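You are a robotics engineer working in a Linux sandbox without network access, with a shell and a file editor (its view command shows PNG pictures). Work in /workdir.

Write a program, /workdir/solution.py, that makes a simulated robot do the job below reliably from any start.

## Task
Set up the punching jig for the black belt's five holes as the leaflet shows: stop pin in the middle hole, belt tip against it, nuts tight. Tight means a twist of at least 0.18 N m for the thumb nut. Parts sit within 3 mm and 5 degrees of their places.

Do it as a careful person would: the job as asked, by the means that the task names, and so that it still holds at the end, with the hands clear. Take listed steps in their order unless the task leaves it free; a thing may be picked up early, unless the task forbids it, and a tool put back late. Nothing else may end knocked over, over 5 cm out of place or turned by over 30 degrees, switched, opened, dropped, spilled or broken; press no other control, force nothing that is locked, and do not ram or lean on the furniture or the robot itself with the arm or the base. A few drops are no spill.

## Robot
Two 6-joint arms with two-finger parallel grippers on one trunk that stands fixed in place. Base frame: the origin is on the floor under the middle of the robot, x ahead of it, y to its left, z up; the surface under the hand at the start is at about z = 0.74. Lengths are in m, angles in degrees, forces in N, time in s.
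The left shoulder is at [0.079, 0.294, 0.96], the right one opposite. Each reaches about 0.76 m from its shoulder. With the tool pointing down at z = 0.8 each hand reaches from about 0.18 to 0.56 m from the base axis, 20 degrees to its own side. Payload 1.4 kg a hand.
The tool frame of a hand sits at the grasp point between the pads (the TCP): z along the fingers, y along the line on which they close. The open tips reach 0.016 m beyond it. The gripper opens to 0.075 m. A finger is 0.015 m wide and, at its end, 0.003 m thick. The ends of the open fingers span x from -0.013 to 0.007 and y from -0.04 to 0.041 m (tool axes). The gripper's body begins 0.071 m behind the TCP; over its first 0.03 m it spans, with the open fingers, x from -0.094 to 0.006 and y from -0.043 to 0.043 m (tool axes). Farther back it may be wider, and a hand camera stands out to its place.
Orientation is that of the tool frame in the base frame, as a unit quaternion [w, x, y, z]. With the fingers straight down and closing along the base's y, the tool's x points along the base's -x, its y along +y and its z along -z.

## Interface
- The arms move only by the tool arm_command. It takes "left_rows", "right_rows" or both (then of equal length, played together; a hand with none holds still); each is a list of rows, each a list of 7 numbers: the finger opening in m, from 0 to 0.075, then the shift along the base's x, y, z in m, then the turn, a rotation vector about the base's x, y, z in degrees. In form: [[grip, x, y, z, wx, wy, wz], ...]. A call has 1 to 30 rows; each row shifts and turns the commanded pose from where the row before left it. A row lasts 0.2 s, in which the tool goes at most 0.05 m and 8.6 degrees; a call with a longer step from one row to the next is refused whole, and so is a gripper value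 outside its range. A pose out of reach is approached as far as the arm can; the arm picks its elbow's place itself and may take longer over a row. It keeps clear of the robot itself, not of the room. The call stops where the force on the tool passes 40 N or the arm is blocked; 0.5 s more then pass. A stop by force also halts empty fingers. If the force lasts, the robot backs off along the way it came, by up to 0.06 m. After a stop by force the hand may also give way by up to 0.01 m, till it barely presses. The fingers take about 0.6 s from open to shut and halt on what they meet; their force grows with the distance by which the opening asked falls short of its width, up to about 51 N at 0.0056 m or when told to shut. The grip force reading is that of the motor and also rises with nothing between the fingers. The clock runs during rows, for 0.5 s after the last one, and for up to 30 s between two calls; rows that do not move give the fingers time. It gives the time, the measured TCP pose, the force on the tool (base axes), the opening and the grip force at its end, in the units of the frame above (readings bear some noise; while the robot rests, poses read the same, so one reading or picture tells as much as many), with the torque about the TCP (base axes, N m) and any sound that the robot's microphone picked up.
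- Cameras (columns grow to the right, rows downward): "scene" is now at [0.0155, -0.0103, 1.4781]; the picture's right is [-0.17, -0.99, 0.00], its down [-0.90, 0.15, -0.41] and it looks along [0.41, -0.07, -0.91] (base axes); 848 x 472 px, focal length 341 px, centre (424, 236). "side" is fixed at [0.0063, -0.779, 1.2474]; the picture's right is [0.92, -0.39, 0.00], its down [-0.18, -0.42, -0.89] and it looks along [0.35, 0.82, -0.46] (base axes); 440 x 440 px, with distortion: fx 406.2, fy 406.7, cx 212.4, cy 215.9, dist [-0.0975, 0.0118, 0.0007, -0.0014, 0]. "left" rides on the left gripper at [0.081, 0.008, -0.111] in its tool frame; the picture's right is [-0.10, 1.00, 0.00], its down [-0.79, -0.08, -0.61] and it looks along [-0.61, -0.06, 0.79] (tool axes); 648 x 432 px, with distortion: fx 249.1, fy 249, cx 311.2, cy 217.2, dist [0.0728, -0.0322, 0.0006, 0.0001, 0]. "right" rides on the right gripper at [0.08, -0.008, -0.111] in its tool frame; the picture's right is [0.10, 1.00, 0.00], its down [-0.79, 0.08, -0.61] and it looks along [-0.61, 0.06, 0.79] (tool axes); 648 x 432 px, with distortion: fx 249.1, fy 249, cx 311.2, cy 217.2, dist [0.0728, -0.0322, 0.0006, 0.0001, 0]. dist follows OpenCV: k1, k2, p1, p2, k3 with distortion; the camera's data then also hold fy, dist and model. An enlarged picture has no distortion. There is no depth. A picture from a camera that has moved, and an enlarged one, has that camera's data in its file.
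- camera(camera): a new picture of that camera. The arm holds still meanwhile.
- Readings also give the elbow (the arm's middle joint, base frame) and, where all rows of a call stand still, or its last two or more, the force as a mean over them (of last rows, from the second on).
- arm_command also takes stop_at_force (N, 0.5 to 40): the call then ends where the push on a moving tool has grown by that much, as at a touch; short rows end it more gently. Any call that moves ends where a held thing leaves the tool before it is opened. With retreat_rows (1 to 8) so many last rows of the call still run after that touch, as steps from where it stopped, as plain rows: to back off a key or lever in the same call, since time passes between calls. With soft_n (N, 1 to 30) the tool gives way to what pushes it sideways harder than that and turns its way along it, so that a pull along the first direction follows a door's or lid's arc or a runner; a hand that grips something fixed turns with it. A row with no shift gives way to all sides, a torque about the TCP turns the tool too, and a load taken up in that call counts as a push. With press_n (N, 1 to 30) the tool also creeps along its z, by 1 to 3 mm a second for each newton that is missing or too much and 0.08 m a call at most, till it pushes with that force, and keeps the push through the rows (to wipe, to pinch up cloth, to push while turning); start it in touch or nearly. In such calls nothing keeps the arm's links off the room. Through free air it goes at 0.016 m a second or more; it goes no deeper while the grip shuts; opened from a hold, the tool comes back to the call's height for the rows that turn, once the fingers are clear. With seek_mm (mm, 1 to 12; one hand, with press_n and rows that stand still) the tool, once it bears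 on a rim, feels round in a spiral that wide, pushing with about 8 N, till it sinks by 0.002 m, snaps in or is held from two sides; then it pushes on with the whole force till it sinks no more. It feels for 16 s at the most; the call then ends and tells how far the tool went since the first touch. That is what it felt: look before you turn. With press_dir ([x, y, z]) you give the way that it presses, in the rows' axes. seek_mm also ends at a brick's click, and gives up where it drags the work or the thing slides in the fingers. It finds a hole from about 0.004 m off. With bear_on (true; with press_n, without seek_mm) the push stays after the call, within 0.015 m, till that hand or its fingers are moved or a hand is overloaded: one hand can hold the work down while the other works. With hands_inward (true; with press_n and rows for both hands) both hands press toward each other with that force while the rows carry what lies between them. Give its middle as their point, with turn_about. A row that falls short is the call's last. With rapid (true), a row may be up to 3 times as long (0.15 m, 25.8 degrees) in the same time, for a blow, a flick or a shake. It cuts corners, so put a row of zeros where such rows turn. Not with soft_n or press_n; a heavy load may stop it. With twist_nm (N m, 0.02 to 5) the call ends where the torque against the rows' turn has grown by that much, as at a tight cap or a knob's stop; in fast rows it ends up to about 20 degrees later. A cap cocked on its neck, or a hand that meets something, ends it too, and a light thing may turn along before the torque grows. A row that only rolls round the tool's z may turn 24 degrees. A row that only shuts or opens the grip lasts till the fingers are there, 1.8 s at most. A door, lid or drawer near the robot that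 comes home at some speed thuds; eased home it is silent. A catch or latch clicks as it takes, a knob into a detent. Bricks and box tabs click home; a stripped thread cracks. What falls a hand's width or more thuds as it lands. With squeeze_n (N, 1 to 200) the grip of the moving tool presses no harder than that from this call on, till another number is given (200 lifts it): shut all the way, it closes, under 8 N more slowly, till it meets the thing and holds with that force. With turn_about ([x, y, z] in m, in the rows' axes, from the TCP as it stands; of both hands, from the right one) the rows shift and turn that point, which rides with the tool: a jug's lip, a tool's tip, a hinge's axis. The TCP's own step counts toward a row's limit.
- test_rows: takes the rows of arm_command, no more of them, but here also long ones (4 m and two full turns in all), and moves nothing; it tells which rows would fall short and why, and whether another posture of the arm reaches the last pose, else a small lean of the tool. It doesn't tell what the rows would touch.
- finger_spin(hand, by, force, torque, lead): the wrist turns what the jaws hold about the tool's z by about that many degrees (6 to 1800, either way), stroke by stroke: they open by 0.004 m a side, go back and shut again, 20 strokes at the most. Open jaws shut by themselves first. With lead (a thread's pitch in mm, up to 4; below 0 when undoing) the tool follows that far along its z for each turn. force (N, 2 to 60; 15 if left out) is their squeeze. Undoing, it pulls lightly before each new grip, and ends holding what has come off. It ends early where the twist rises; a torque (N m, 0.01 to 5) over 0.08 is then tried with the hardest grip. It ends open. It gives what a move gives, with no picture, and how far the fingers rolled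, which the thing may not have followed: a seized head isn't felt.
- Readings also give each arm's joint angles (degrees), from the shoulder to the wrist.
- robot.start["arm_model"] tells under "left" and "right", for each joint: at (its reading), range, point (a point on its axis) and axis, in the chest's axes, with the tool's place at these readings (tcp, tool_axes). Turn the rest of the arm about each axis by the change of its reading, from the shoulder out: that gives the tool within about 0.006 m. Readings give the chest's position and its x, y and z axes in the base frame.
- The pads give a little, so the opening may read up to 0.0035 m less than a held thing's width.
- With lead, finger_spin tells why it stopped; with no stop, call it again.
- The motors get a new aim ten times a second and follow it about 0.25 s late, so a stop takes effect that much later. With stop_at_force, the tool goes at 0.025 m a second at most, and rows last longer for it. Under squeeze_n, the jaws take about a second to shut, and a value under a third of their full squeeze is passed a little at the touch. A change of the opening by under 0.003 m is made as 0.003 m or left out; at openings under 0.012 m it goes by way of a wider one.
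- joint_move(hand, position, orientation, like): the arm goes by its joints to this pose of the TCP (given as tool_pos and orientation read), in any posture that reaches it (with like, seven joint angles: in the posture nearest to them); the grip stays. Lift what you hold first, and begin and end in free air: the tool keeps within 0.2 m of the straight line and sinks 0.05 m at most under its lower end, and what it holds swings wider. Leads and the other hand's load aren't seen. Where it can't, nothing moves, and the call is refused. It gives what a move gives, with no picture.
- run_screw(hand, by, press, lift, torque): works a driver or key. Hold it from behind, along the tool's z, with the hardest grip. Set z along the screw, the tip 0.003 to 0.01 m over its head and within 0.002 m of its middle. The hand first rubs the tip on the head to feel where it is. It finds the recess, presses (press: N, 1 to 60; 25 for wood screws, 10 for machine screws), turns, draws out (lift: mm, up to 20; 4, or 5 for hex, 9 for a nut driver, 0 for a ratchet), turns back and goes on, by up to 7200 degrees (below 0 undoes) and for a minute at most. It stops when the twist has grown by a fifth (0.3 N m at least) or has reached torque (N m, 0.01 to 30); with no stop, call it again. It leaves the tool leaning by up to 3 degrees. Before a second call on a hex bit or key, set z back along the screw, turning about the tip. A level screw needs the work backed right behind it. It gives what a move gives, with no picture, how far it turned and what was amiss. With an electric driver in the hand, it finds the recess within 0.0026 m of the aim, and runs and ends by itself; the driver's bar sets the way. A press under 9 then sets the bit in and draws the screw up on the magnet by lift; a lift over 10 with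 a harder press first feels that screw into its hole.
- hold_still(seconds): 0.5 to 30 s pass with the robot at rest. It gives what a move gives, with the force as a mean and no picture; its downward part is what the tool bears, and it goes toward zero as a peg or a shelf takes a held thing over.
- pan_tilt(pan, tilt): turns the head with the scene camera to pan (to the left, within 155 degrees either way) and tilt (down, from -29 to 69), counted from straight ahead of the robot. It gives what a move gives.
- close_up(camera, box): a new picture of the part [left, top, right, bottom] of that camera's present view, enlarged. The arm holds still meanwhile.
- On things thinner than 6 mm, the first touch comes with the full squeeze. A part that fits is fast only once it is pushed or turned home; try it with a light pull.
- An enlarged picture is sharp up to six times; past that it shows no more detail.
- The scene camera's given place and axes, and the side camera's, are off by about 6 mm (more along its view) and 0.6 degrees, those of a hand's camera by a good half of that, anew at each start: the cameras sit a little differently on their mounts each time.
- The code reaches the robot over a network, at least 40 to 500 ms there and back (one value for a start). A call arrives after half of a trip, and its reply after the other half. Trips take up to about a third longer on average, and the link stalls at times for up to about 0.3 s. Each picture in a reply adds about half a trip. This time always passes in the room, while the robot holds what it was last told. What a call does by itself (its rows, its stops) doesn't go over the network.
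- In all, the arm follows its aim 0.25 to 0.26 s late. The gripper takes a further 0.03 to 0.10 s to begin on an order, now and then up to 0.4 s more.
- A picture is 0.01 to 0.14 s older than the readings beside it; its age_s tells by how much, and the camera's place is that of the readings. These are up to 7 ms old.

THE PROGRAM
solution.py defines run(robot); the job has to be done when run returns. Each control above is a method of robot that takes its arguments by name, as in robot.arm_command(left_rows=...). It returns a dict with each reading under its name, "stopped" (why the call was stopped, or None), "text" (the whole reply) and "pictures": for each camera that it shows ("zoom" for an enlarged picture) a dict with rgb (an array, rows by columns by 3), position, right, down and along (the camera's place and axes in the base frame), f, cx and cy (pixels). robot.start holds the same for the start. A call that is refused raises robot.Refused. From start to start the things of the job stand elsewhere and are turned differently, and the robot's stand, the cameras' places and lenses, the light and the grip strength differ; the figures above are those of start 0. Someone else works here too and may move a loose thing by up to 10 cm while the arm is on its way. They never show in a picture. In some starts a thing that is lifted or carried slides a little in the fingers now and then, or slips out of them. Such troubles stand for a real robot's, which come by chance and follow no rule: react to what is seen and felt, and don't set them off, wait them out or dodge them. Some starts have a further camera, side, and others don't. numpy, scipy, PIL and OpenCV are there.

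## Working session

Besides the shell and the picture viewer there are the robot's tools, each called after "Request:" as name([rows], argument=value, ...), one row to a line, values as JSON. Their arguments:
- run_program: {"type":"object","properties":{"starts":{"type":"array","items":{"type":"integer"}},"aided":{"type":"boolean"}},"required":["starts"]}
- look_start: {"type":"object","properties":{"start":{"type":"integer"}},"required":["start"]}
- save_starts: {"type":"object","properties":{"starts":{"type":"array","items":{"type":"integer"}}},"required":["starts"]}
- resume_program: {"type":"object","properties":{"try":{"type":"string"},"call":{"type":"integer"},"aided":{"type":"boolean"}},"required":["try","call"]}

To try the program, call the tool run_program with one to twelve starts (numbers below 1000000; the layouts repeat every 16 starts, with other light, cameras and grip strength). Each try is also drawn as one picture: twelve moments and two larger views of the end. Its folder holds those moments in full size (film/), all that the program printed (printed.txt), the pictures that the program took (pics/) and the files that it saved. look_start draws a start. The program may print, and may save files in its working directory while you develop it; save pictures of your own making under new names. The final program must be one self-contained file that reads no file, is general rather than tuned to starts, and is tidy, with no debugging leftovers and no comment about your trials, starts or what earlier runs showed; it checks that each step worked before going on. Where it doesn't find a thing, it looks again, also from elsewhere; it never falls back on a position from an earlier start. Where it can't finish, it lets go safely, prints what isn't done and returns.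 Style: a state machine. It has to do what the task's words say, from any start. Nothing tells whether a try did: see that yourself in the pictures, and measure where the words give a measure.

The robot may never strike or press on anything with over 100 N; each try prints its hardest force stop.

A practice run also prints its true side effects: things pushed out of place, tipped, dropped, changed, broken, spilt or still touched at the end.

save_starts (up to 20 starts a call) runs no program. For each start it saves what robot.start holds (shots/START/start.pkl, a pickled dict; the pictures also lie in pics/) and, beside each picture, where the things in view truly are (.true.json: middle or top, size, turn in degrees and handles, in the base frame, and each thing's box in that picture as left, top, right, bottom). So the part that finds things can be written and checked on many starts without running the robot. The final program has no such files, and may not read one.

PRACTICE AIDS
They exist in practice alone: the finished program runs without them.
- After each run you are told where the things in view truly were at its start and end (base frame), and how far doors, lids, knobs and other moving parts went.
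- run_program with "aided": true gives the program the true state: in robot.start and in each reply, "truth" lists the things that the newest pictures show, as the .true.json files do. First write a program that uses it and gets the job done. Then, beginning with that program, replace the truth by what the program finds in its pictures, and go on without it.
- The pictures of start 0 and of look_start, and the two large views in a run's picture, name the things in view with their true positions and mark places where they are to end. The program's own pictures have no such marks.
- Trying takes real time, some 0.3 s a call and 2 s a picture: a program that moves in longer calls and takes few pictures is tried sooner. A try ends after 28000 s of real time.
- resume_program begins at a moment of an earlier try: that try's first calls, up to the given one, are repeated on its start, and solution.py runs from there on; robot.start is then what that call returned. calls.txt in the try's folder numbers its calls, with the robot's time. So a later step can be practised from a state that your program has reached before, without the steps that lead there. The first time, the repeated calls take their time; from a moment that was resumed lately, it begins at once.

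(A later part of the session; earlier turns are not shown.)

```bash
cd /workdir && cat src/h_job.py
```

```text
# ---------------------------------------------------------------- the job

MOST_TROUBLES, MOST_TRIES = 40, 12
BELT_GAP = 6 * MM
AIMS = np.array([0, -1.2, 1.2]) * MM  # shifts along the camera's view for the attempts with one grasp
HEAD_POSES = ((0, 57), (-15, 57), (15, 57), (0, 50), (0, 64))


def vantage(arm, point, relief, unlike=(), distance=0.12):
    """A pose from which the hand's camera sees the point, turned away from the poses in `unlike`."""
    options = []
    for yaw, tilt, lean in itertools.product(range(0, 360, 20), (-30, -15, 0, 15, 30), (-25, 0, 25)):
        T = pose(point) @ turn("z", yaw) @ DOWN @ turn("y", tilt) @ turn("x", lean) @ shift(-0.02, 0, -distance)
        eye = (T @ arm.nominal_seat)[:3, 3]
        if eye[0] > 0.24 and arm.margin(T) > 10 and arm.margin(raised(T, 0.03)) > 3 \
                and relief.room(apply(T, OPEN_HAND), Relief.ROOMY) > 0.03:
            novelty = min([gap(T, other)[1] for other in unlike] + [85])
            effort = np.abs(joints_for(arm.side, T) - joints_for(arm.side, arm.tool)).max()
            options.append((novelty - 0.3 * (abs(tilt) + abs(lean)) - 0.05 * effort, T))
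    if not options:
        raise Trouble(f"the {arm.side} arm can't look there")
    return max(options, key=lambda option: option[0])[1]


def level_like(T, like, kind):
    """The seen pose T, but tilted as `like` is and, for a round thing, turned about its axis as that is."""
    if kind.round and abs(like[2, 2]) > 0.9:
        return pose(T[:3, 3], like[:3, :3])
    axis = 2 if kind.round else 0
    yaw = np.arctan2(T[1, axis], T[0, axis]) - np.arctan2(like[1, axis], like[0, axis])
    return pose(T[:3, 3], rotation(UP * yaw) @ like[:3, :3])


def depth_of(kind, T, tool):
    """How far the fingers reach down past the top of a thing at T."""
    return apply(T, kind.skin)[:, 2].max() - apply(tool, FINGER_SKIN)[:, 2].min()


def between_pads(held, grip, pivoted=True):
    """The thing's pose in the tool's frame once the pads have centred and squared it."""
    step = step_of(pose(-PINCH) @ held @ grip @ pose(PINCH)) * (1, 0, 1, 0, pivoted, 0)
    return pose(PINCH) @ nudge(step) @ pose(-PINCH) @ inv(grip)


class Job:
    """The state machine: each state does its step and returns the next state."""

    def __init__(self, robot):
        self.link = Link(robot)
        self.arms = [Arm(self.link, side) for side in ("left", "right")]
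        self.bench = Bench(self.link)
        self.arm = self.thing = self.transfer = self.relief = None
        self.held = None  # the carried thing's pose in the tool's frame
        self.ring = None  # the tool's poses in a stroke round a nut
        self.lost_at = None  # where the hand was at the last trouble
        self.misses = 0  # failed attempts to put the carried thing in its place
        self.strokes = 0
        self.troubles = 0

    def run(self, state=None):
        state = state or self.prepare
        while state:
            try:
                state = state()
            except Exception as trouble:
                print(f"{state.__name__}: {trouble}")
                self.troubles += 1
                state = self.recover if self.troubles < MOST_TROUBLES + 4 else self.report

    # -- getting to know the bench and the arms

    def prepare(self):
        for arm in self.arms:
            arm.move(swing(arm.side, arm.tool, arm.parking_pose()))
        pan, tilt = HEAD_POSES[self.troubles]
        self.link.call("pan_tilt", pan=pan, tilt=tilt)
        self.bench.find_jig()
        self.bench.find_furniture()
        self.bench.survey()
        return self.calibrate

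    def calibrate(self):
        relief = self.bench.relief()
        for arm in self.arms:
            self.take_arm(arm)
            used, seats, jigs = [], 0, 0
            while len(used) < 8 and (jigs < 4 or seats < 2):
                used.append(vantage(arm, self.bench.jig[:3, 3], relief, used))
                travel(arm, used[-1], OPEN_HAND, relief)
                seats += arm.learn_seat()
                jigs += self.sight_jig(arm, [arm.look(apply(self.bench.jig, JIG.skin))])
            if jigs < 4:
                raise Trouble(f"the {arm.side} hand's camera does not find the jig")
        return self.anchor

    def anchor(self):
        """The arms' readings tell better than the head's camera how far ahead of the trunk the bench is."""
        T = pose(self.bench.jig[:3, 3] + 0.08 * UP) @ DOWN
        ahead = np.mean([(arm.reading_at(T) - T)[0, 3] for arm in self.arms])
        self.bench.move_by(shift(ahead))
        for arm in self.arms:
            arm.error[STAND.start] += ahead / MM
        return self.survey

    def park(self, arm):
        if gap(arm.tool, arm.parking_pose())[0] > 0.03:
            travel(arm, arm.parking_pose(), hand_skin(arm.opening), self.bench.relief())

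    def take_arm(self, arm):
        self.arm = arm
        for other in self.arms:
            if other is not arm:
                self.park(other)

    def sight_jig(self, arm, views):
        if self.held is None:
            others = self.bench.loose_bodies()
        else:
            others = self.bench.loose_bodies(self.thing) + [(self.thing.kind.solids, arm.tool @ self.held)]
        return arm.learn_from(views, self.bench.assembly(), self.bench.jig, others + [arm.body])

    def sight_thing(self, T, mm, degrees, least=SEEN):
        """Fit the thing, lying near T, in a picture of the hand's camera; None if it isn't there."""
        arm, kind = self.arm, self.thing.kind
        points = apply(T, kind.skin)
        view = arm.look(np.vstack([points + 2.5 * mm[0] * MM, points - 2.5 * mm[0] * MM]))
        found = fit([view], kind.solids, T, world_spread(T, mm, degrees), self.bench.bodies(self.thing) + [arm.body])
        return found.pose if found.quality > least else None

    def sight_held(self, views, mm, degrees):
        arm, kind = self.arm, self.thing.kind
        A = carry_step(inv(self.held) @ pose(PINCH))
        doubt = A @ spread(np.array([mm, 0.3, mm]), np.array([0.3, degrees, 0.3])) @ A.T
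        found = fit(views, kind.solids, arm.tool @ self.held, doubt, self.bench.bodies(self.thing) + [arm.body])
        if found.quality > SEEN:
            self.held = inv(arm.tool) @ found.pose

    def survey(self):
        self.take_arm(None)
        self.bench.survey()
        return self.plan

    def scout(self):
        """Look with the hands' cameras where the thing was lost, along the trunk and round the jig."""
        thing, bench = self.thing, self.bench
        spots = [] if thing.last_pose is None else [thing.last_pose[:2, 3], self.lost_at]
        spots += [(0.19, y) for y in (-0.22, -0.42, -0.02, 0.2, 0.42)]
        spots += [bench.jig[:2, 3] + (x, y) for x in (0.08, -0.08) for y in (-0.32, -0.1, 0.12, 0.32)]
        for x, y in spots:
            arm = self.arms[int(y < 0)]
            self.take_arm(arm)
            try:
                T = vantage(arm, (x, y, TABLE), self.relief, distance=0.17)
            except Trouble:
                continue
            travel(arm, T, OPEN_HAND, self.relief)
            view = arm.look([(x + a, y + b, TABLE) for a in (-0.2, 0.2) for b in (-0.25, 0.25)])
            seen = bench.find(thing.kind, [view], arm.look, [arm.body])
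            if seen is not None:
                thing.pose = at_rest(thing.kind, seen)
                return self.plan
        bench.mistakes.clear()
        raise Trouble(f"the {thing.kind.name} is not to be seen")

    # -- fetching a thing

    def plan(self):
        self.thing = next((thing for thing in self.bench.things if not thing.done), None)
        if self.thing is None or self.given_up():
            return self.report
        self.transfer, self.relief = None, self.bench.relief(self.thing)
        if self.thing.pose is None:
            return self.scout
        if self.thing.placed:
            return self.reach_nut
        self.transfer = plan_transfer(self.arms, self.thing, self.bench.goal(self.thing), self.relief)
        if self.transfer is None:
            for arm in self.arms:
                arm.failures.clear()
            self.bench.mistakes.append((self.thing.kind, self.thing.pose))
            raise Trouble(f"no way was found to take the {self.thing.kind.name} to its place")
        arm = self.transfer.arm
        for T in (self.transfer.source, self.transfer.target):
            if not arm.allows(T @ self.transfer.grip):
                arm.failures += [T @ self.transfer.grip] * 2
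                return self.plan
        self.take_arm(arm)
        return self.approach

    def approach(self):
        arm, thing, transfer = self.arm, self.thing, self.transfer
        source = transfer.source
        low = depth_of(thing.kind, source, source @ transfer.grip) + 6 * MM
        arm.grip = FULL_OPENING
        travel(arm, hovering(source @ transfer.grip, low + 0.035), OPEN_HAND, self.bench.relief())
        for mm, degrees, least in (((6, 6, 1.5), (0.6, 0.6, 5), SEEN), ((1.5, 1.5, 1), (0.5, 0.5, 1.5), CONFIRMED)):
            seen = self.sight_thing(source, mm, degrees, least)
            if seen is None:
                self.bench.mistakes.append((thing.kind, source))
                raise Trouble(f"the {thing.kind.name} is not where it was")
            source = level_like(seen, transfer.source, thing.kind)
            if arm.grip != transfer.opening:
                arm.set_grip(transfer.opening)
            arm.settle(raised(source @ transfer.grip, low))
        thing.pose = source
        return self.grasp

    def gripping(self):
        return self.arm.grip == 0 and -4.5 * MM < self.arm.opening - self.thing.kind.width < 2.5 * MM

    def shut(self):
        self.arm.set_grip(0, squeeze_n=self.thing.kind.squeeze)
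        if not self.gripping():
            raise Trouble(f"the {self.thing.kind.name} is not between the fingers")

    def grasp(self):
        arm, thing, kind = self.arm, self.thing, self.thing.kind
        T = thing.pose @ self.transfer.grip
        short = max(arm.lower(T), 0)
        if short > np.clip(0.6 * depth_of(kind, thing.pose, T), 3 * MM, 6 * MM):
            raise Trouble(f"the fingers can't get down to the {kind.name}")
        self.shut()
        self.held, self.misses = between_pads(inv(arm.tool) @ raised(thing.pose, short), self.transfer.grip), 0
        lifted = raised(arm.tool, HOVER)
        arm.move([lifted, off_trunk(apply(thing.pose, kind.skin)) @ lifted], 0.012)
        self.sight_held([arm.look(apply(arm.tool @ self.held, kind.skin))], 1.5, 1.5)
        return self.carry

    # -- putting it in place

    def tool_for(self, height):
        """The tool's pose that holds the thing that high over its target."""
        target, held = raised(self.transfer.target, height), self.held
        if self.thing.kind is BELT and self.transfer.final:  # it goes down short of the pin, and the bed levels it
            target, held = target @ shift(BELT_GAP), between_pads(held, self.transfer.grip, pivoted=False)
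        T = target @ inv(held)
        return pose(AIMS[self.misses % len(AIMS)] * unit(np.cross(UP, T[:3, 1]))) @ T

    def carry(self):
        arm, kind = self.arm, self.thing.kind
        skin = np.vstack([hand_skin(kind.width), apply(self.held, kind.skin)])
        travel(arm, self.tool_for(kind.entry + 0.015), skin, self.relief)
        return self.align if self.transfer.final else self.insert

    def align(self):
        arm, kind = self.arm, self.thing.kind
        for k in range(4):
            near = apply(self.transfer.target, [(a * 0.07, b * 0.05, 0) for a in SIGNS for b in SIGNS])
            views = [arm.look(near), arm.look(apply(arm.tool @ self.held, kind.skin) - (0, 0, 0.004), 4)]
            self.sight_jig(arm, views)
            self.sight_held(views, *((0.7, 0.7) if k else (3, 4)))
            hover = self.tool_for(kind.entry + 4 * MM)
            if norm((hover - arm.tool)[:3, 3] * (1, 1, 0.3)) < MM and gap(hover, arm.tool)[1] < 0.8:
                break
            arm.settle(hover, length=0.008)
        return self.insert

    def insert(self):
        arm, kind, final = self.arm, self.thing.kind, self.transfer.final
        rest = THREAD_LENGTH * MM if kind is NUT and final else 0
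        seat = self.tool_for(rest)
        height = arm.lower(seat, (kind.entry - rest) * (final or kind.round), -4 * MM)
        if height > 2.5 * MM and kind is not BELT:
            arm.seek()
            height = arm.lower(seat, np.inf, -4 * MM)
        if height > 2.5 * MM and not self.given_up():
            raise Trouble(f"the {kind.name} does not go down into its place")
        return {BELT: self.slide, NUT: self.start_thread}.get(kind, self.release) if final else self.release

    def slide(self):
        """Let the belt come to lie flat, take it again and push its tip up to the stop pin."""
        self.arm.set_grip(BELT.width + LETTING_GO)
        self.shut()
        if not self.arm.feel(-self.bench.jig[:3, 0], BELT_GAP + 10 * MM, 4 * MM):
            raise Trouble("the belt's tip does not meet the stop pin")
        return self.release

    def round_stud(self, degrees):
        """The tool's pose, turned clockwise round the nut's stud."""
        axis = pose(self.bench.goal(self.thing)[:3, 3])
        return axis @ turn("z", -degrees) @ inv(axis) @ self.arm.tool

    def start_thread(self):
        """Give the nut its first turn under a light press, and try it with a light pull."""
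        self.arm.move([raised(self.round_stud(FIRST_TURN * k / 5), -MM) for k in range(1, 6)])
        if not (self.gripping() and self.arm.feel(UP, 4 * MM, 7 * MM)):
            raise Trouble("the thumb nut does not catch the thread")
        return self.release

    def withdraw(self):
        self.arm.set_grip(self.thing.kind.width + LETTING_GO)
        self.held = None
        self.arm.move([self.arm.within_reach(over(self.arm.tool, HOVER)) for over in (raised, hovering)], 0.012)
        self.arm.set_grip(FULL_OPENING)

    def release(self):
        thing = self.thing
        thing.pose = self.arm.tool @ self.held
        self.withdraw()
        if self.transfer.final:
            return self.check
        thing.pose, thing.tries = at_rest(thing.kind, self.transfer.target), thing.tries + 1
        return self.survey

    def check(self):
        arm, thing, kind = self.arm, self.thing, self.thing.kind
        goal = raised(self.bench.goal(thing), THREAD_LENGTH * MM * (kind is NUT))
        self.sight_jig(arm, [arm.look(apply(self.bench.jig, JIG.skin))])
        seen = self.sight_thing(goal, (1.5, 1.5, 1.5), (1, 1, 1))
        if seen is not None:
            ray = unit(apply(seen, kind.pinches[0]) - arm.camera[:3, 3])  # the camera is least sure of the distance
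            seen = pose(ray * np.clip((goal - seen)[2, 3] / ray[2], -3 * MM, 3 * MM)) @ seen
            thing.pose = level_like(seen, goal, kind)
            thing.placed = gap(thing.pose, goal)[0] < 2.5 * MM and gap(thing.pose, goal)[1] < 3
        if not thing.placed:
            raise Trouble(f"the {kind.name} does not sit right")
        return self.plan if kind is NUT else self.survey

    # -- screwing a nut down

    def nut_height(self):
        return max(self.thing.pose[2, 3] - self.bench.goal(self.thing)[2, 3], 0)

    def sight_nut(self):
        goal = self.bench.goal(self.thing)
        seen = self.sight_thing(self.thing.pose, (1, 1, 1.5), (1, 1, 1))
        if seen is not None:
            self.thing.pose = raised(goal, seen[2, 3] - goal[2, 3])

    def reach_nut(self):
        arm, self.ring = plan_strokes(self.arms, self.bench.goal(self.thing), self.relief)
        self.take_arm(arm)
        self.strokes = 0
        arm.grip = NUT_OPENING
        travel(arm, raised(self.ring[0], 0.04), hand_skin(NUT_OPENING), self.bench.relief())
        self.sight_jig(arm, [arm.look(apply(self.bench.jig, JIG.skin))])
        arm.settle(raised(self.ring[0], 0.028))
        if arm.lower(raised(self.ring[0], self.nut_height())) > 3 * MM:
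            raise Trouble("the fingers can't get down to the thumb nut")
        return self.stroke

    def ring_place(self):
        return int(np.argmin([gap(T, self.arm.tool)[1] for T in self.ring]))

    def stroke(self):
        """One clockwise stroke; it ends early where the nut comes to bear."""
        arm, nut = self.arm, self.thing
        self.strokes += 1
        self.shut()
        height, lead = self.nut_height(), THREAD_PITCH * MM * RING_STEP / 360
        path = [raised(T, max(height - k * lead, 0)) for k, T in enumerate(self.ring)]
        stopped = arm.drive(path, twist_nm=0.2)
        nut.pose = raised(nut.pose, path[self.ring_place()][2, 3] - path[0][2, 3])
        return self.tighten if stopped else self.regrip

    def regrip(self):
        arm = self.arm
        if self.strokes * len(self.ring) * RING_STEP > 360 * 2 * THREAD_LENGTH / THREAD_PITCH:
            raise Trouble("the thumb nut does not come tight")
        arm.set_grip(NUT_OPENING)
        arm.move([raised(T, self.nut_height()) for T in self.ring[self.ring_place()::-1]])
        if self.strokes % 4 == 0:
            self.sight_nut()
        arm.settle(raised(self.ring[0], self.nut_height()), MM)
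        return self.stroke

    def tighten(self):
        """Turn on by small steps, reading the twist."""
        arm, nut = self.arm, self.thing
        twists = [0.0]
        while len(twists) < 20 and self.ring_place() < len(self.ring) - 1 and min(twists[-2:]) < TIGHT:
            arm.step(self.round_stud(2))
            lever = (arm.tool - self.bench.goal(nut))[:3, 3]
            twists.append((arm.read("torque") + np.cross(lever, arm.read("ft_force")))[2] - IDLE_TWIST)
        nut.twist = max(map(min, twists, twists[1:]), default=0.0)
        if not nut.done or (nut.twist < TIGHT and len(twists) < 20):
            return self.regrip
        arm.step(self.round_stud(-2))
        self.withdraw()
        self.sight_jig(arm, [arm.look(apply(self.bench.jig, JIG.skin))])
        self.sight_nut()
        if self.nut_height() > 2.5 * MM:
            nut.twist = 0.0
            raise Trouble("the thumb nut binds before it is down")
        return self.survey

    # -- troubles and the end

    def given_up(self):
        return self.troubles >= MOST_TROUBLES or (self.thing is not None and self.thing.tries >= MOST_TRIES)

    def recover(self):
        """Try again with the thing in the hand, put it back, or let go and look anew."""
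        arm, thing = self.arm, self.thing
        if thing is None:
            return self.prepare if self.troubles < len(HEAD_POSES) else self.report
        thing.tries += 1
        if self.held is not None and self.gripping():
            self.misses += 1
            if self.transfer.final and (self.misses >= len(AIMS) or self.given_up()):
                self.misses = 0
                arm.failures.append(self.transfer.target @ self.transfer.grip)
                self.transfer = self.transfer._replace(target=thing.pose, final=False)
            return self.carry
        if self.transfer is not None:
            self.transfer.arm.failures.append(self.transfer.source @ self.transfer.grip)
            self.transfer = None
        if arm is not None:
            self.lost_at = arm.tool[:2, 3]
            self.withdraw()
        if not thing.placed and thing.pose is not None:
            thing.pose, thing.last_pose = None, thing.pose
        return self.survey

    def report(self):
        for thing in self.bench.things:
            if not thing.done:
                print(f"not done: {'tightening' if thing.placed else 'placing'} the {thing.kind.name}")


def run(robot):
    Job(robot).run()
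```

```bash
cd /workdir && cat src/f_bench.py src/b_parts.py
```

```text
# ---------------------------------------------------------------- the bench

class Thing:
    """A part of the job. seat: its place in the jig's frame. pose: where it was last seen, if anywhere."""

    def __init__(self, kind, x, y, z):
        self.kind, self.seat = kind, shift(x * MM, y * MM, z * MM)
        self.pose = self.last_pose = None
        self.placed = False
        self.twist = 0.0
        self.tries = 0

    @property
    def done(self):
        return self.placed and (self.kind is not NUT or self.twist >= TIGHT_ENOUGH)

    @property
    def body(self):
        return self.kind.solids, self.pose


def things_in_order():
    guide_top = BLOCK_TOP + 28
    belt_top = BED_TOP + 3.4
    return [Thing(PAD, 0, 0, PLATE_TOP + 5),
            Thing(PIN, STOP_X, 0, BED_TOP + 5),
            Thing(BELT, STOP_X + 8 + 126, 0, BED_TOP + 30),
            Thing(GUIDE, 0, 0, guide_top - 14),
            *(Thing(NUT, x, y, guide_top + 7) for x, y in STUDS),
            *(Thing(PUNCH, HOLE_PITCH * k, 0, belt_top + 36) for k in range(-2, 3)),
            Thing(BAR, 0, 0, belt_top + 72 + 2)]


class Relief:
    """The height of all that stands on the table, on a grid of 1 mm."""

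    CORNER, SHAPE = np.array([-0.1, -0.9]), (1000, 1800)
    TIGHT, ROOMY = 1, 6

    def __init__(self, clutter, bodies):
        self.height = cv2.resize(clutter, self.SHAPE[::-1], interpolation=cv2.INTER_NEAREST)
        for solids, T in bodies:
            for solid in solids:
                if not solid.flat:
                    self.add(solid.moved(T))
        self.widened = {side: cv2.dilate(self.height, cv2.getStructuringElement(cv2.MORPH_ELLIPSE, (2 * side + 1,) * 2))
                        for side in (self.TIGHT, self.ROOMY)}

    def cells(self, points):
        return np.clip(((points[:, :2] - self.CORNER) / MM + 0.5).astype(int), 0, np.array(self.SHAPE) - 1).T

    def add(self, solid):
        i, j = self.cells(solid.corners)
        area = np.s_[i.min():i.max() + 1, j.min():j.max() + 1]
        x, y = np.mgrid[area] * MM + self.CORNER[:, None, None]
        top, bottom = np.full(x.shape, 9.0), np.zeros(x.shape)
        for a, b, c, d in solid.planes:
            z = -(a * x + b * y + d) / (c if abs(c) > 1e-6 else 1e-6)
            top, bottom = (top, np.maximum(bottom, z)) if c < -1e-6 else (np.minimum(top, z), bottom)
        self.height[area] = np.maximum(self.height[area], np.where(top >= bottom, top, 0))

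    def room(self, points, side):
        """How far the points could sink before one came within `side` mm of something."""
        return (points[:, 2] - self.widened[side][tuple(self.cells(points))]).min()


def clutter_in(view, known):
    """Heights, on a grid of 4 mm, of whatever the view shows beside the table and the known bodies."""
    tone = cv2.GaussianBlur(view.tone, (0, 0), 0.7) - table_tone(view)
    other = ((np.abs(tone[..., 1]) > 0.1) | (np.abs(tone[..., 2]) > 0.16)).astype(np.uint8)
    for solids, T in known:
        other &= 1 - cv2.dilate(silhouette(view, solids, T, np.zeros(2), view.size), np.ones((7, 7), np.uint8))
    other = cv2.morphologyEx(other, cv2.MORPH_OPEN, np.ones((3, 3), np.uint8))
    other = cv2.morphologyEx(other, cv2.MORPH_CLOSE, np.ones((7, 7), np.uint8))
    x, y = (np.indices(np.array(Relief.SHAPE) // 4) + 0.5) * 4 * MM + Relief.CORNER[:, None, None]
    height = np.zeros(x.shape, np.float32)
    alive = np.flatnonzero((x > 0.21) & ((np.abs(y) < 0.55) | (x > 0.36)))
    for z in np.arange(0.005, 0.3, 0.01):
        uv = np.clip(view.project(np.c_[x.flat[alive], y.flat[alive], np.full(len(alive), TABLE + z)]), 0, view.size - 1)
        alive = alive[other[uv[:, 1].round().astype(int), uv[:, 0].round().astype(int)] > 0]
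        height.flat[alive] = z
    height = np.where(height > 0.08, height, 0.02 * (height > 0))
    for board in boards_in((height > 0.08) & (x < 0.8)):
        height = np.where(board, np.minimum(0.02 + 4 * MM * EASEL_SLOPE * np.cumsum(board, axis=0), 0.3), height)
    return (TABLE + height).astype(np.float32)


def boards_in(tall):
    """Masks of the tall patches that are so wide as to be leaflets, which lean back on their easels."""
    count, labels, patches, _ = cv2.connectedComponentsWithStats(cv2.dilate(tall.astype(np.uint8), np.ones((1, 13))))
    for k in range(1, count):
        if patches[k, cv2.CC_STAT_WIDTH] * 4 * MM > 0.35:
            hull = cv2.convexHull(cv2.findNonZero((tall & (labels == k)).astype(np.uint8)))
            yield cv2.fillConvexPoly(np.zeros(tall.shape, np.uint8), hull, 1)


def at_rest(kind, T):
    """The pose made level if it is nearly one in which the thing rests; a round thing gets a level y."""
    for rest in kind.rests:
        across = np.cross(T[:3, 2], UP)
        if kind.round and norm(across) > 0.2:
            T = pose(T[:3, 3], np.c_[np.cross(-unit(across), T[:3, 2]), -unit(across), T[:3, 2]])
        level = pose(T[:3, 3]) @ turn("z", heading(T @ inv(rest))) @ pose(rot=rest[:3, :3])
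        if gap(level, T)[1] < 4:
            over = T[2, 3] - TABLE - rest[2, 3]
            return raised(level, -over) if over < 2.5 * MM else level
    return T


class Bench:
    """Where everything is, as the scene camera shows it."""

    def __init__(self, link):
        self.link = link
        self.things = things_in_order()
        self.jig = None
        self.furniture = {}
        self.whole, self.tiles, self.clutter = None, [], None
        self.earlier = []  # the tiles from when nothing was missing
        self.mistakes = []  # (kind, pose) of what turned out to be something else

    def goal(self, thing):
        """Where the thing belongs; the punches and the bar go by where the guide has come to sit."""
        guide = next(other for other in self.things if other.kind is GUIDE)
        if thing.kind in (PUNCH, BAR) and guide.placed:
            return guide.pose @ inv(guide.seat) @ thing.seat
        return self.jig @ thing.seat

    def assembly(self, but=None):
        """The jig with what has been put on it, in the jig's frame."""
        return JIG.solids + [solid.moved(inv(self.jig) @ thing.pose) for thing in self.things
                             if thing.placed and thing is not but for solid in thing.kind.solids]

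    def loose_bodies(self, but=None):
        return [(kind.solids, T) for kind, T in self.furniture.items()] + [(TRUNK, np.eye(4))] + [
            thing.body for thing in self.things if thing.pose is not None and not thing.placed and thing is not but]

    def bodies(self, but=None):
        return self.loose_bodies(but) + ([] if self.jig is None else [(self.assembly(but), self.jig)])

    def relief(self, but=None):
        return Relief(self.clutter, self.bodies(but))

    def look(self, points, most=5.0):
        return View(self.link.close_up("scene", self.whole, points, most), self.whole.camera)

    def take_pictures(self):
        self.whole = View(self.link.call("camera", camera="scene")["pictures"]["scene"], self.whole and self.whole.camera)
        self.tiles = [self.look([(x, y + side, TABLE) for x in (0.13, 0.72) for side in (-0.2, 0.2)])
                      for y in (0.27, -0.3)]

    def trust(self, kind, T):
        """Less than 1 for an unlikely pose, or one like a pose that has led nowhere."""
        refuted = sum(other is kind and gap(T, wrong)[0] < 0.015 and T[:3, 2] @ wrong[:3, 2] > 0.7
                      for other, wrong in self.mistakes)
        return 0.8 ** (refuted + (T[2, 2] < (0.5 if kind is NUT else -0.5)))

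    def best_fit(self, kind, guesses, look, mm=(3, 3, 1.5), degrees=(0.5, 0.5, 4), hand=()):
        """The pose of the guess that fits best in an enlarged picture, or None."""
        known = self.bodies() + list(hand)
        best, best_worth, view = None, FOUND, None
        guesses = [(self.trust(kind, T) * (1 + score) / 2, T) for score, T in guesses]
        for promise, T in sorted(guesses, key=lambda guess: -guess[0])[:12]:
            if promise < (best_worth if best is None else (1 + best_worth) / 2):
                break
            corners = apply(T, kind.skin)
            if view is None or not view.inside(view.project(corners), 12).all():
                view = look(np.vstack([corners + 0.012, corners - 0.012]))
            found = fit([view], kind.solids, T, world_spread(T, mm, degrees), known)
            if promise * found.quality > best_worth:
                best, best_worth = found.pose, promise * found.quality
        return best

    def find(self, kind, views, look, hand=(), **doubts):
        """The pose of a thing of that kind that isn't known yet, by its colour, or None."""
        guesses = [guess for view in views for guess in search_colour(view, kind, self.bodies() + list(hand))]
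        return self.best_fit(kind, guesses, look, hand=hand, **doubts)

    def find_anew(self, kind):
        """The pose of a thing of that kind where the pictures have changed, or None."""
        guesses = [guess for tile, earlier in zip(self.tiles, self.earlier)
                   for guess in search(tile, change(tile, earlier), kind, kind.solids, self.bodies())]
        return self.best_fit(kind, guesses, self.look, (3, 3, 3), (4, 4, 5))

    def find_jig(self):
        """The jig lies flat on the table, which also tells how the camera is off."""
        self.whole, self.jig, self.furniture, self.earlier = None, None, {}, []
        self.take_pictures()
        seen = self.find(JIG, self.tiles, self.look, mm=(3, 3, 8))
        if seen is None:
            raise Trouble("the jig is not to be seen")
        self.jig = shift(*seen[:2, 3], TABLE) @ turn("z", heading(seen))
        for view in [self.whole] + self.tiles:
            view.camera = self.jig @ inv(seen) @ view.camera

    def find_furniture(self):
        for kind in (RACK, HOLDER):
            seen = self.find(kind, self.tiles, self.look)
            if seen is not None:
                self.furniture[kind] = at_rest(kind, seen)
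        if RACK not in self.furniture:
            raise Trouble("the rack is not to be seen")
        holes = [self.furniture[RACK] @ shift(RACK_PITCH * k * MM, 0, 42 * MM) for k in range(-2, 3)]
        holes.sort(key=lambda T: gap(T, self.jig)[0])
        for thing, T in zip((thing for thing in self.things if thing.kind is PUNCH), holes):
            thing.pose = T

    def move_by(self, T):
        """Shift all that is known of the bench."""
        self.jig, self.whole.camera = T @ self.jig, T @ self.whole.camera
        self.furniture = {kind: T @ place for kind, place in self.furniture.items()}
        for thing in self.things:
            thing.pose = None if thing.pose is None else T @ thing.pose

    def still_there(self, thing):
        """Whether the pictures show the thing where it was, or can't show that place."""
        tile = min(self.tiles, key=lambda tile: norm(tile.project(thing.pose[:3, 3]) - tile.centre))
        found = fit([tile], thing.kind.solids, thing.pose, world_spread(thing.pose, (2, 2, 1), (0.3, 0.3, 1)),
                    self.bodies(thing))
        return found.quality > SEEN or found.count < 25

    def survey(self):
        """Bring the places of the loose things up to date."""
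        self.take_pictures()
        loose = [thing for thing in self.things if not thing.placed]
        for thing in loose:
            if thing.pose is not None and thing.kind is not PUNCH and not self.still_there(thing):
                thing.pose = None
        lost = False
        for thing in loose:
            if thing.pose is None:
                seen = None
                if thing.last_pose is not None:
                    seen = self.best_fit(thing.kind, [(0.7, thing.last_pose), (0.7, self.goal(thing))], self.look)
                    seen = self.find_anew(thing.kind) if seen is None else seen
                seen = self.find(thing.kind, self.tiles, self.look) if seen is None else seen
                thing.pose = None if seen is None else at_rest(thing.kind, seen)
                lost |= seen is None and thing.last_pose is not None
        self.earlier = self.earlier if lost else self.tiles
        self.clutter = clutter_in(self.whole, self.bodies())


# ---------------------------------------------------------------- the jig and its parts (sizes in mm)
# The jig's x runs along the channel from the stop to the belt's coil; its origin lies on the table
# under the pad's middle. Each part's frame is its middle, with the jig's axes when it is in place.

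PLATE_TOP, BED_TOP, BLOCK_TOP, STUD_TOP = 10.0, 20.1, 24.1, 61.4
STUDS = ((-60.0, 31.0), (60.0, -31.0))
STOP_X = -114.0
HOLE_PITCH, RACK_PITCH = 22.0, 36.0
THREAD_LENGTH, THREAD_PITCH = 7.5, 1.25
FIRST_TURN = 30  # degrees by which a nut is started on its thread before it is let go
TIGHT_ENOUGH, TIGHT = 0.24, 0.33  # N m on a nut: the least that is accepted, and what is aimed for
IDLE_TWIST = 0.05  # what the wrist's friction adds to the reading
EASEL_SLOPE = 2.4  # a leaflet rises no more steeply than this
SIGNS = (-1, 1)


def jig_solids():
    solids = [box(-144.7, 159.6, -49.8, 49.8, 2, PLATE_TOP, "green"),
              box(-145.1, -66.3, -13.2, 13.2, PLATE_TOP, BED_TOP, "steel"),
              box(66.3, 84.9, -13.2, 13.2, PLATE_TOP, BED_TOP, "steel"),
              box(84.9, 154.8, -22, 22, PLATE_TOP, BED_TOP, "steel")]
    for a, b in itertools.product(SIGNS, SIGNS):
        solids.append(box(30.1 * a, 84.9 * a, 14 * b, 45.8 * b, PLATE_TOP, BLOCK_TOP, "green"))
        solids.append(mark(7 + 139 * a, 37 * b, PLATE_TOP + 0.7, 7.8, "steel"))
    for x, y in STUDS:
        solids += lathe(x, y, [(BLOCK_TOP, 7.7), (STUD_TOP - 2.8, 7.7), (STUD_TOP, 6)], "steel")
    for k in (-1, 0, 1):
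        solids += bore(STOP_X + 16 * k, 0, BED_TOP, 9.8, 8.2)
    return solids


def guide_solids():
    solids = [box(-75, 75, -12, 12, -14, 14, "steel")]
    for x, y in STUDS:
        s = np.sign(x)
        solids += [box(46 * s, 75 * s, -12 * s, -44 * s, -14, 14, "steel"), *bore(x, y, 14, 11, 9)]
    for k in range(-2, 3):
        solids += bore(HOLE_PITCH * k, 0, 14, 12.6, 10.8)
    return solids


def belt_solids():
    half = [(-126, 2.3), (-117.6, 8.2), (-104.6, 12.5), (97.5, 12.5)]
    coil = shift(97.5 * MM, 0, 0.3 * MM) @ turn("x", 90)
    return [prism(half + [(x, -y) for x, y in half[::-1]], -30, -26.6, "black"),
            Round(0, 0, -12.5, 12.5, 58.7, 58.7, "black", coil)]


def nut_solids():
    solids = lathe(0, 0, [(-7, 17), (-2.6, 17), (-2.6, 25.7), (6.2, 25.8), (7, 24.95)], "brass")
    for face in (np.eye(4), turn("x", 180)):
        solids.append(mark(0, 0, 7, 10.35, "brass bore", face))
    return solids


def pin_solids():
    return (lathe(0, 0, [(-14, 6), (-13, 7.6), (-5, 7.6)], "steel")
            + lathe(0, 0, [(-5, 16), (11, 16), (14, 13)], "red") + [mark(0, 0, 14, 13, "red top")])


def punch_solids():
    return (lathe(0, 0, [(-36, 5), (-28, 10.1), (34.7, 10.1)], "rod") + lathe(0, 0, [(34.7, 10.1), (36, 7.65)], "steel")
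            + [mark(0, 0, 36, 3.85, "hole")])


class Kind:
    """What is known of a sort of thing before it is seen.

    rests: how it may lie on the table, the steadiest first. turns: the turns about its z that leave it the same.
    width: its size between the fingers, which close along its y. pinches: (x, z) of the places
    to take it by, the best first. entry: how far it goes down from the first touch to its seat.
    """

    def __init__(self, name, solids, colour, rests, turns=(0,), width=0, pinches=(), entry=0, squeeze=200):
        self.name, self.solids, self.colour, self.rests = name, solids, colour, rests
        self.turns = [turn("z", angle) for angle in turns]
        self.round = len(self.turns) > 2
        self.width, self.entry, self.squeeze = width * MM, entry * MM, squeeze
        self.pinches = [np.array([x, 0, z]) * MM for x, z in pinches]
        self.skin = np.vstack([solid.skin(4 * MM) for solid in solids if not solid.flat])


def upright(height):
    return shift(z=height * MM)


def lying(height):
    return upright(height) @ turn("y", 90)


HALF_TURNS, ALL_TURNS = (0, 180), range(0, 360, 15)
JIG = Kind("jig", jig_solids(), "green", [upright(0)])
RACK = Kind("rack", [box(-98, 98, -19, 19, 0, 35.5, "walnut")], "walnut", [upright(0)], HALF_TURNS)
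HOLDER = Kind("holder", [box(-26, 26, -19, 19, 0, 15.8, "walnut")], "walnut", [upright(0)], HALF_TURNS)
PAD = Kind("pad", [box(-65, 65, -12.5, 12.5, -4.6, 4.6, "blue")], "blue", [upright(5)], HALF_TURNS,
           25, [(x, z) for xs in ((0, -8, 8), (-40, 40)) for z in (2.5, 4, 5.5) for x in xs], 10)
PIN = Kind("stop pin", pin_solids(), "red", [lying(8), upright(14), upright(14) @ turn("y", 180)], ALL_TURNS,
           16, [(0, 3), (0, 6), (-2.5, 4), (2.5, 4), (-2.5, 8), (2.5, 8)], 9)
BELT = Kind("belt", belt_solids(), "black", [upright(30)], (0,), 25, [(97.5, 10), (97.5, 18)], 4, 35)
GUIDE = Kind("guide", guide_solids(), "steel", [upright(14)], HALF_TURNS, 24, [(0, -3), (0, 3)], 37.5)
NUT = Kind("thumb nut", nut_solids(), "brass", [upright(7), lying(13)], ALL_TURNS,
           26, [(0, 1.5), (0, 3), (0, 4.5), (0, 6)], 9.5)
PUNCH = Kind("punch", punch_solids(), "rod", [lying(5)], ALL_TURNS, 10,
             [(0, 20), (0, 24), (0, 28), (-5, 24), (5, 24)], 29)
BAR = Kind("striking bar", [box(-56, 56, -11, 11, -9, 9, "black")], "black", [upright(9)], HALF_TURNS,
           22, [(0, 0), (0, 3), (0, 5)], 8)


# ---------------------------------------------------------------- the hand (sizes in mm, tool frame)

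FULL_OPENING = 0.075
FINGER_FRONT = 6.1
# z, x of the back edge, thickness
FINGER_BLADE = ((16, -6.4, 2.74), (-11.35, -26.8, 7.68), (-45, -40.4, 21.8))
FINGER_BULK = ((16, -7, 3), (-11.35, -28, 8), (-27, -45, 14), (-39, -61, 20), (-46, -77, 23), (-50, -99, 26),
               (-64, -99, 26))
PINCH = np.array([-1.0, 0.0, 11.0]) * MM  # the middle of the pads' ends


def finger_solids(opening, material="hand", sections=FINGER_BULK):
    solids, inner = [], opening / MM / 2 + 0.13
    for s in SIGNS:
        rings = [[(FINGER_FRONT, s * inner, z), (FINGER_FRONT, s * (inner + thick), z),
                  (back, s * (inner + thick), z), (back, s * inner, z)] for z, back, thick in sections]
        for a, b in zip(rings, rings[1:]):
            tip = [(a[0], a[1]), (a[0], a[3])] if a is rings[0] else []
            solids.append(Solid(a + b, material, [(a[1], b[1]), (a[3], b[3])] + tip))
    return solids


def hand_solids(opening):
    return finger_solids(opening) + [box(-97, 6, -45, 45, -90, -58, "hand")]


def hand_skins():
    """Points on the right finger, shut, and on the rest of the hand with some room round it."""
    finger = np.vstack([solid.skin((2.5 if k == 0 else 7) * MM) for k, solid in enumerate(finger_solids(0)[6:])])
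    body = [box(-101, 9, -47, 47, -92, -58, "hand"), box(-15, 75, -16, 16, -135, -108, "hand"),
            box(60, 108, -28, 28, -142, -98, "hand"), box(-90, 2, -46, 46, -260, -92, "hand")]
    return finger, np.vstack([solid.skin(spacing * MM) for solid, spacing in zip(body, (8, 12, 10, 22))])


FINGER_SKIN, BODY_SKIN = hand_skins()


def hand_skin(opening):
    finger = FINGER_SKIN + (0, opening / 2, 0)
    return np.vstack([finger, finger * (1, -1, 1), BODY_SKIN])


OPEN_HAND = hand_skin(FULL_OPENING)

# the slab that the arms stand on, in the base frame
TRUNK = [box(-100, 166, -440, 440, 820, 880, "hand")]
TRUNK_EDGE, TRUNK_SIDE, TRUNK_TOP = TRUNK[0].corners.max(0)
```

```bash
cd /workdir && ls runs/028_start132 && cat runs/028_start132/printed.txt | head -40; ls runs/028_start132/film | head -20; sed -n 555,572p runs/028_start132/calls.txt | cut -c1-330
```

```text
calls.txt
debug.txt
film
film.png
fits
fits.pkl
log.pkl
pics
printed.txt
snap
solution.py
approach: the guide is not where it was
grasp: the fingers can't get down to the thumb nut
grasp: the fingers can't get down to the thumb nut
plan: no way was found to take the thumb nut to its place
grasp: the fingers can't get down to the thumb nut
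grasp: the fingers can't get down to the thumb nut
plan: no way was found to take the thumb nut to its place
grasp: the fingers can't get down to the thumb nut
grasp: the fingers can't get down to the thumb nut
plan: no way was found to take the thumb nut to its place
scout: the thumb nut is not to be seen
grasp: the fingers can't get down to the thumb nut
grasp: the fingers can't get down to the thumb nut
not done: placing the thumb nut
not done: placing the punch
not done: placing the punch
not done: placing the punch
not done: placing the punch
not done: placing the punch
not done: placing the striking bar
00_0s.png
01_71s.png
02_129s.png
03_238s.png
04_416s.png
05_567s.png
06_789s.png
07_882s.png
08_1092s.png
09_1385s.png
10_1479s.png
11_1588s.png
555 850.1 s close_up
556 854.7 s test_rows
557 854.8 s test_rows
558 858.1 s arm_command
559 860.0 s arm_command
560 860.1 s close_up
561 861.8 s arm_command
562 863.1 s arm_command
563 864.2 s arm_command
564 865.3 s arm_command
565 866.3 s arm_command
566 866.5 s close_up
567 867.8 s arm_command
568 868.9 s arm_command
569 870.0 s arm_command
570 871.9 s arm_command
571 873.3 s arm_command
572 876.3 s arm_command
```

```bash
cd /workdir && cat exp/debug.py; cat tools/res.sh tools/build.sh tools/snap.py; cat /tmp/a.py /tmp/p6.py
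```

```text
DBG=open('debug.txt','w',buffering=1)
def dbg(*a): print(len(LOG)+BASE[0],*a,file=DBG)
U6=np.r_[[MM]*3,[DEG]*3]
_fit=fit; NF=[0]; os.makedirs('fits',exist_ok=True)
def _name(solids):
    for k in (JIG,RACK,HOLDER,PAD,PIN,BELT,GUIDE,NUT,PUNCH,BAR):
        if solids[0] is k.solids[0]: return k.name.split()[-1]
    return solids[0].material
def fit(views,solids,T0,cov,others=()):
    f=_fit(views,solids,T0,cov,others); NF[0]+=1; n=_name(solids)
    d=np.r_[f.pose[:3,3]-T0[:3,3],rotation_vector(f.pose[:3,:3]@T0[:3,:3].T)]/U6
    scene=views[0].size[0]>700
    if not scene or f.quality<0.7 or len(views)>1 or views[0].f[0]>1000: dbg('  fit',NF[0],'S' if scene else 'H',n,'q%.2f'%f.quality,f.count,d)
    if not scene or views[0].f[0]>1000:
        ims=[]
        for v in views:
            im=v.rgb.copy(); e=visible_edges(v,solids,f.pose,others)
            if len(e.points):
                uv,nn=edge_normals(e,f.pose); off,m=edge_offsets(e,f.pose,3)
                for p,o,k in zip(uv,off,m):
                    q=(p+0.5).astype(int); im[max(q[1]-1,0):q[1]+1,max(q[0]-1,0):q[0]+1]=(0,255,0) if k>0.2 and abs(o)<1.5 else (255,255,0) if k>0.2 else (255,0,0)
            ims.append(im)
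        Image.fromarray(np.hstack(ims)).save('fits/%03d_%s.jpg'%(NF[0],n),quality=88)
        FITS.append(dict(n=NF[0],call=len(LOG),name=n,cams=[(v.call,v.camera.copy()) for v in views],T0=T0,cov=cov,fit=tuple(f),others=[(_name(s),len(s),T) for s,T in others]))
    return f
FITS=[]
_vi=View.__init__
def _init(self,*a,**k): _vi(self,*a,**k); self.call=len(LOG)
View.__init__=_init
SNAP=("plan","insert","recover","finish","release","survey")
KINDS={k.name:k for k in (JIG,RACK,HOLDER,PAD,PIN,BELT,GUIDE,NUT,PUNCH,BAR)}
class _P(pickle.Pickler):
    def persistent_id(s,o):
        if isinstance(o,Kind): return ('k',o.name)
        if isinstance(o,Link): return ('link',)
        if isinstance(o,Relief): return ('none',)
        if isinstance(o,View): return ('v',cv2.imencode('.png',o.rgb)[1].tobytes() if o.size[0]>700 else None,tuple(o.size),tuple(o.f),tuple(o.centre),tuple(o.dist),o.camera.tolist())
        if isinstance(o,Transfer): return ('t',o.arm.side,*[np.asarray(v).tolist() for v in o[1:]])
        if isinstance(o,type) and o.__name__ in ('Job','Arm','Bench','Thing'): return ('c',o.__name__)
BASE=[0]
def snapshot(job,name):
    os.makedirs('snap',exist_ok=True)
    with open('snap/%04d_%s.pkl'%(len(LOG)+BASE[0],name),'wb') as f: _P(f).dump(job.__dict__)
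def restore(robot,path):
    link=Link(robot); BASE[0]=int(os.path.basename(path)[:4])
    class U(pickle.Unpickler):
        def persistent_load(s,p):
            if p[0]=='k': return KINDS[p[1]]
            if p[0]=='link': return link
            if p[0]=='c': return globals()[p[1]]
            if p[0]=='t': return p
            if p[0]=='v':
                rgb=cv2.imdecode(np.frombuffer(p[1],np.uint8),1) if p[1] else np.zeros((*p[2][::-1],3),np.uint8)
                return View(dict(rgb=rgb,f=p[3][0],fy=p[3][1],cx=p[4][0]+.5,cy=p[4][1]+.5,dist=p[5]),np.array(p[6]))
    job=Job.__new__(Job); job.__dict__=U(open(path,'rb')).load()
    job.__dict__.setdefault('misses',0)
    if job.transfer:
        t=job.transfer; job.transfer=Transfer(job.arms[t[1]=='right'],*[np.array(v) if isinstance(v,list) else v for v in t[2:]])
        job.relief=job.bench.relief(job.thing)
    if 'left_tool_pos' not in link.readings: link.call('hold_still',seconds=0.5)
    return job
def _wrap(name):
    f=getattr(Job,name)
    def g(self,*a,**k):
        dbg('==',name,self.thing and self.thing.kind.name,'t=%.0f'%self.link.readings['clock'])
        if name in SNAP: snapshot(self,name)
        try: r=f(self,*a,**k)
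        except Trouble as e: dbg('   TROUBLE',e); raise
        except Exception as e: import traceback; dbg('   TROUBLE CRASH',traceback.format_exc()); raise
        if name=='plan' and self.transfer and self.thing and not self.thing.placed:
            p=self.transfer; dbg('   plan',p.arm.side,'tilt %.0f'%np.degrees(np.arctan2(-p.grip[2,0],-p.grip[2,2])),'pinch',apply(p.grip,PINCH)*1000,'open',p.opening,'final',p.final,joints_for(p.arm.side,p.source@p.grip).round(),joints_for(p.arm.side,p.target@p.grip).round())
        if name in('stroke','grasp'): dbg('   grip',self.arm.opening,self.arm.read('gripper_force'),self.link.readings['stopped'],'Tz',self.arm.read('torque')[2])
        if name=='reach_nut': dbg('   ring',self.arm.side,len(self.ring),joints_for(self.arm.side,self.ring[0]).round(),joints_for(self.arm.side,self.ring[-1]).round(),'tilt %.0f'%np.degrees(np.arccos(-self.ring[0][2,2])))
        if name=='tighten': dbg('   twist',self.thing.twist,'height',self.thing.pose[2,3]-self.bench.goal(self.thing)[2,3])
        if name=='check': dbg('   sits',step_of(inv(self.bench.goal(self.thing))@self.thing.pose)/U6)
        if name=='calibrate':
            for a in self.arms: dbg('   cal',a.side,a.error)
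        return r
    g.__name__=name; setattr(Job,name,g)
for _n in 'prepare calibrate survey plan approach grasp carry align insert release check screw slide recover finish seek_hidden tighten regrip reach_nut stroke inspect give_up scout start_thread anchor'.split():
    if hasattr(Job,_n): _wrap(_n)
_settle=Arm.settle
def settle(self,T,*a,**k):
    n=len(LOG); _settle(self,T,*a,**k); dbg('  settle',len(LOG)-n,'calls, left',np.r_[T[:3,3]-self.tool[:3,3],rotation_vector(T[:3,:3]@self.tool[:3,:3].T)]/U6)
Arm.settle=settle
_step=Arm.step
def step(self,T):
    A=self.tool; r=_step(self,T); dbg('    step',(T-A)[:3,3]*1e3,'short',r*1e3,'F',self.read('ft_force'),'T',self.read('torque')); return r
Arm.step=step
_lower=Arm.lower
def lower(self,T,*a,**k):
    r=_lower(self,T,*a,**k); dbg('  lower -> %.1f'%(r*1e3),'off',(self.tool-T)[:3,3]*1e3); return r
Arm.lower=lower
_bf=Bench.best_fit
def best_fit(self,kind,guesses,*a,**k):
    r=_bf(self,kind,guesses,*a,**k); dbg('  guesses',kind.name,['%.2f@%.3f,%.3f'%(s,T[0,3],T[1,3]) for s,T in sorted(guesses,key=lambda g:-g[0])[:5]],'->',None if r is None else r[:3,3]); return r
Bench.best_fit=best_fit
def finish_debug():
    save(); pickle.dump(FITS,open('fits.pkl','wb'))
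# res.sh RUN SNAP STATE : debug build that resumes from a snapshot
cd /workdir; f=$(ls runs/$1/snap/$2*); cat > exp/res.py <<EOT
def run(robot):
    try:
        j=restore(L(robot),'/workdir/$f'); j.run(j.$3)
    finally: finish_debug()
EOT
sh tools/build.sh res; echo $f
cd /workdir; cat src/*.py exp/base3.py exp/debug.py exp/$1.py > solution.py; python -m py_compile solution.py
import sys; sys.path.insert(0,'/workdir/tools')
from dev import *
g=load_src()
np.set_printoptions(precision=3,suppress=True,linewidth=170)
def offline(run,snap):
    """Job restored from a snapshot, with the readings of that moment."""
    import os
    L=load_log(run); f=glob.glob(f'/workdir/runs/{run}/snap/{snap}*')[0]; n=int(os.path.basename(f)[:4])
    src=open('/workdir/exp/debug.py').read(); src=src[src.index('KINDS='):src.index('def _wrap')]
    g.update(pickle=pickle,os=os,LOG=[]); exec(src,g)
    class R:
        start=L[n-1]['state']
        class Refused(Exception): pass
    return g['restore'](R,f),L
def relief_pic(relief,out,x=(0.1,0.8),y=(-0.6,0.6),top=0.3,pts=()):
    i0,i1=[int((v+0.1)*1000) for v in x]; j0,j1=[int((v+0.9)*1000) for v in y]
    h=np.clip((relief.height-0.74)/top,0,1)**0.5; im=cv2.applyColorMap((h*255).astype(np.uint8),cv2.COLORMAP_JET)[...,::-1].copy()
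    for p in pts:
        i,j=relief.cells(p); im[i,j]=255
    Image.fromarray(im[i0:i1,j0:j1][::-1,::-1]).save(out)
import sys; sys.path.insert(0,'/workdir/tools')
from dev import *
np.set_printoptions(precision=3,suppress=True,linewidth=200)
run,a,b,side=sys.argv[1],int(sys.argv[2]),int(sys.argv[3]),sys.argv[4]
L=pickle.load(open(f'/workdir/runs/{run}/log.pkl','rb'))
for l in L[a-1:b]:
    o=l['out']
    if l['name']!='arm_command': print(l['n'],l['name']); continue
    r=np.array(l['args'].get(side+'_rows',[[0]*7]))
    print(l['n'],len(r),'sum',(r[:,1:4].sum(0)*1e3).round(1),r[:,4:].sum(0).round(1),'pos',np.array(o[side+'_tool_pos']),'F',o[side+'_ft_force'],'q',o[side+'_joint angles'],'elb',o[side+'_elbow'],o['stopped'], [x for x in o['text'].split('\n') if 'short' in x or 'sound' in x or 'body' in x])
import sys,re,time; sys.path.insert(0,'/workdir/tools')
from snap import *
globals().update(g)
for run,snap in (('027_start116','0455_plan'),('027_start122','0508_plan'),('027_start126','0526_plan')):
    j,L=offline(run,snap); t=next(t for t in j.bench.things if not t.done); j.anchor()
    print(run,t.pose[:3,3],j.bench.jig[:3,3]); y=t.pose[1,3]
    for x in (0.185,0.175,0.165,0.155):
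        t.pose=shift(x,y,0.747); t0=time.time(); p=plan_transfer(j.arms,t,j.bench.goal(t),j.bench.relief(t))
        print('  ',x,p and (p.arm.side,'tilt %.0f'%np.degrees(np.arctan2(-p.grip[2,0],-p.grip[2,2])),apply(p.grip,PINCH)[2],p.opening,p.final,joints_for(p.arm.side,p.source@p.grip).round()),'%.1fs'%(time.time()-t0))
j,L=offline('027_start126','0542_plan'); arm=j.arms[1]
for n in (518,552):
    j.link.readings=L[n-1]['state']; v=View(L[n-1]['out']['pictures']['zoom'],arm.camera); t0=time.time()
    print([(round(s,2),T[:3,3]) for s,T in search_colour(v,NUT,j.bench.bodies()+[arm.body])][:4],time.time()-t0)
```

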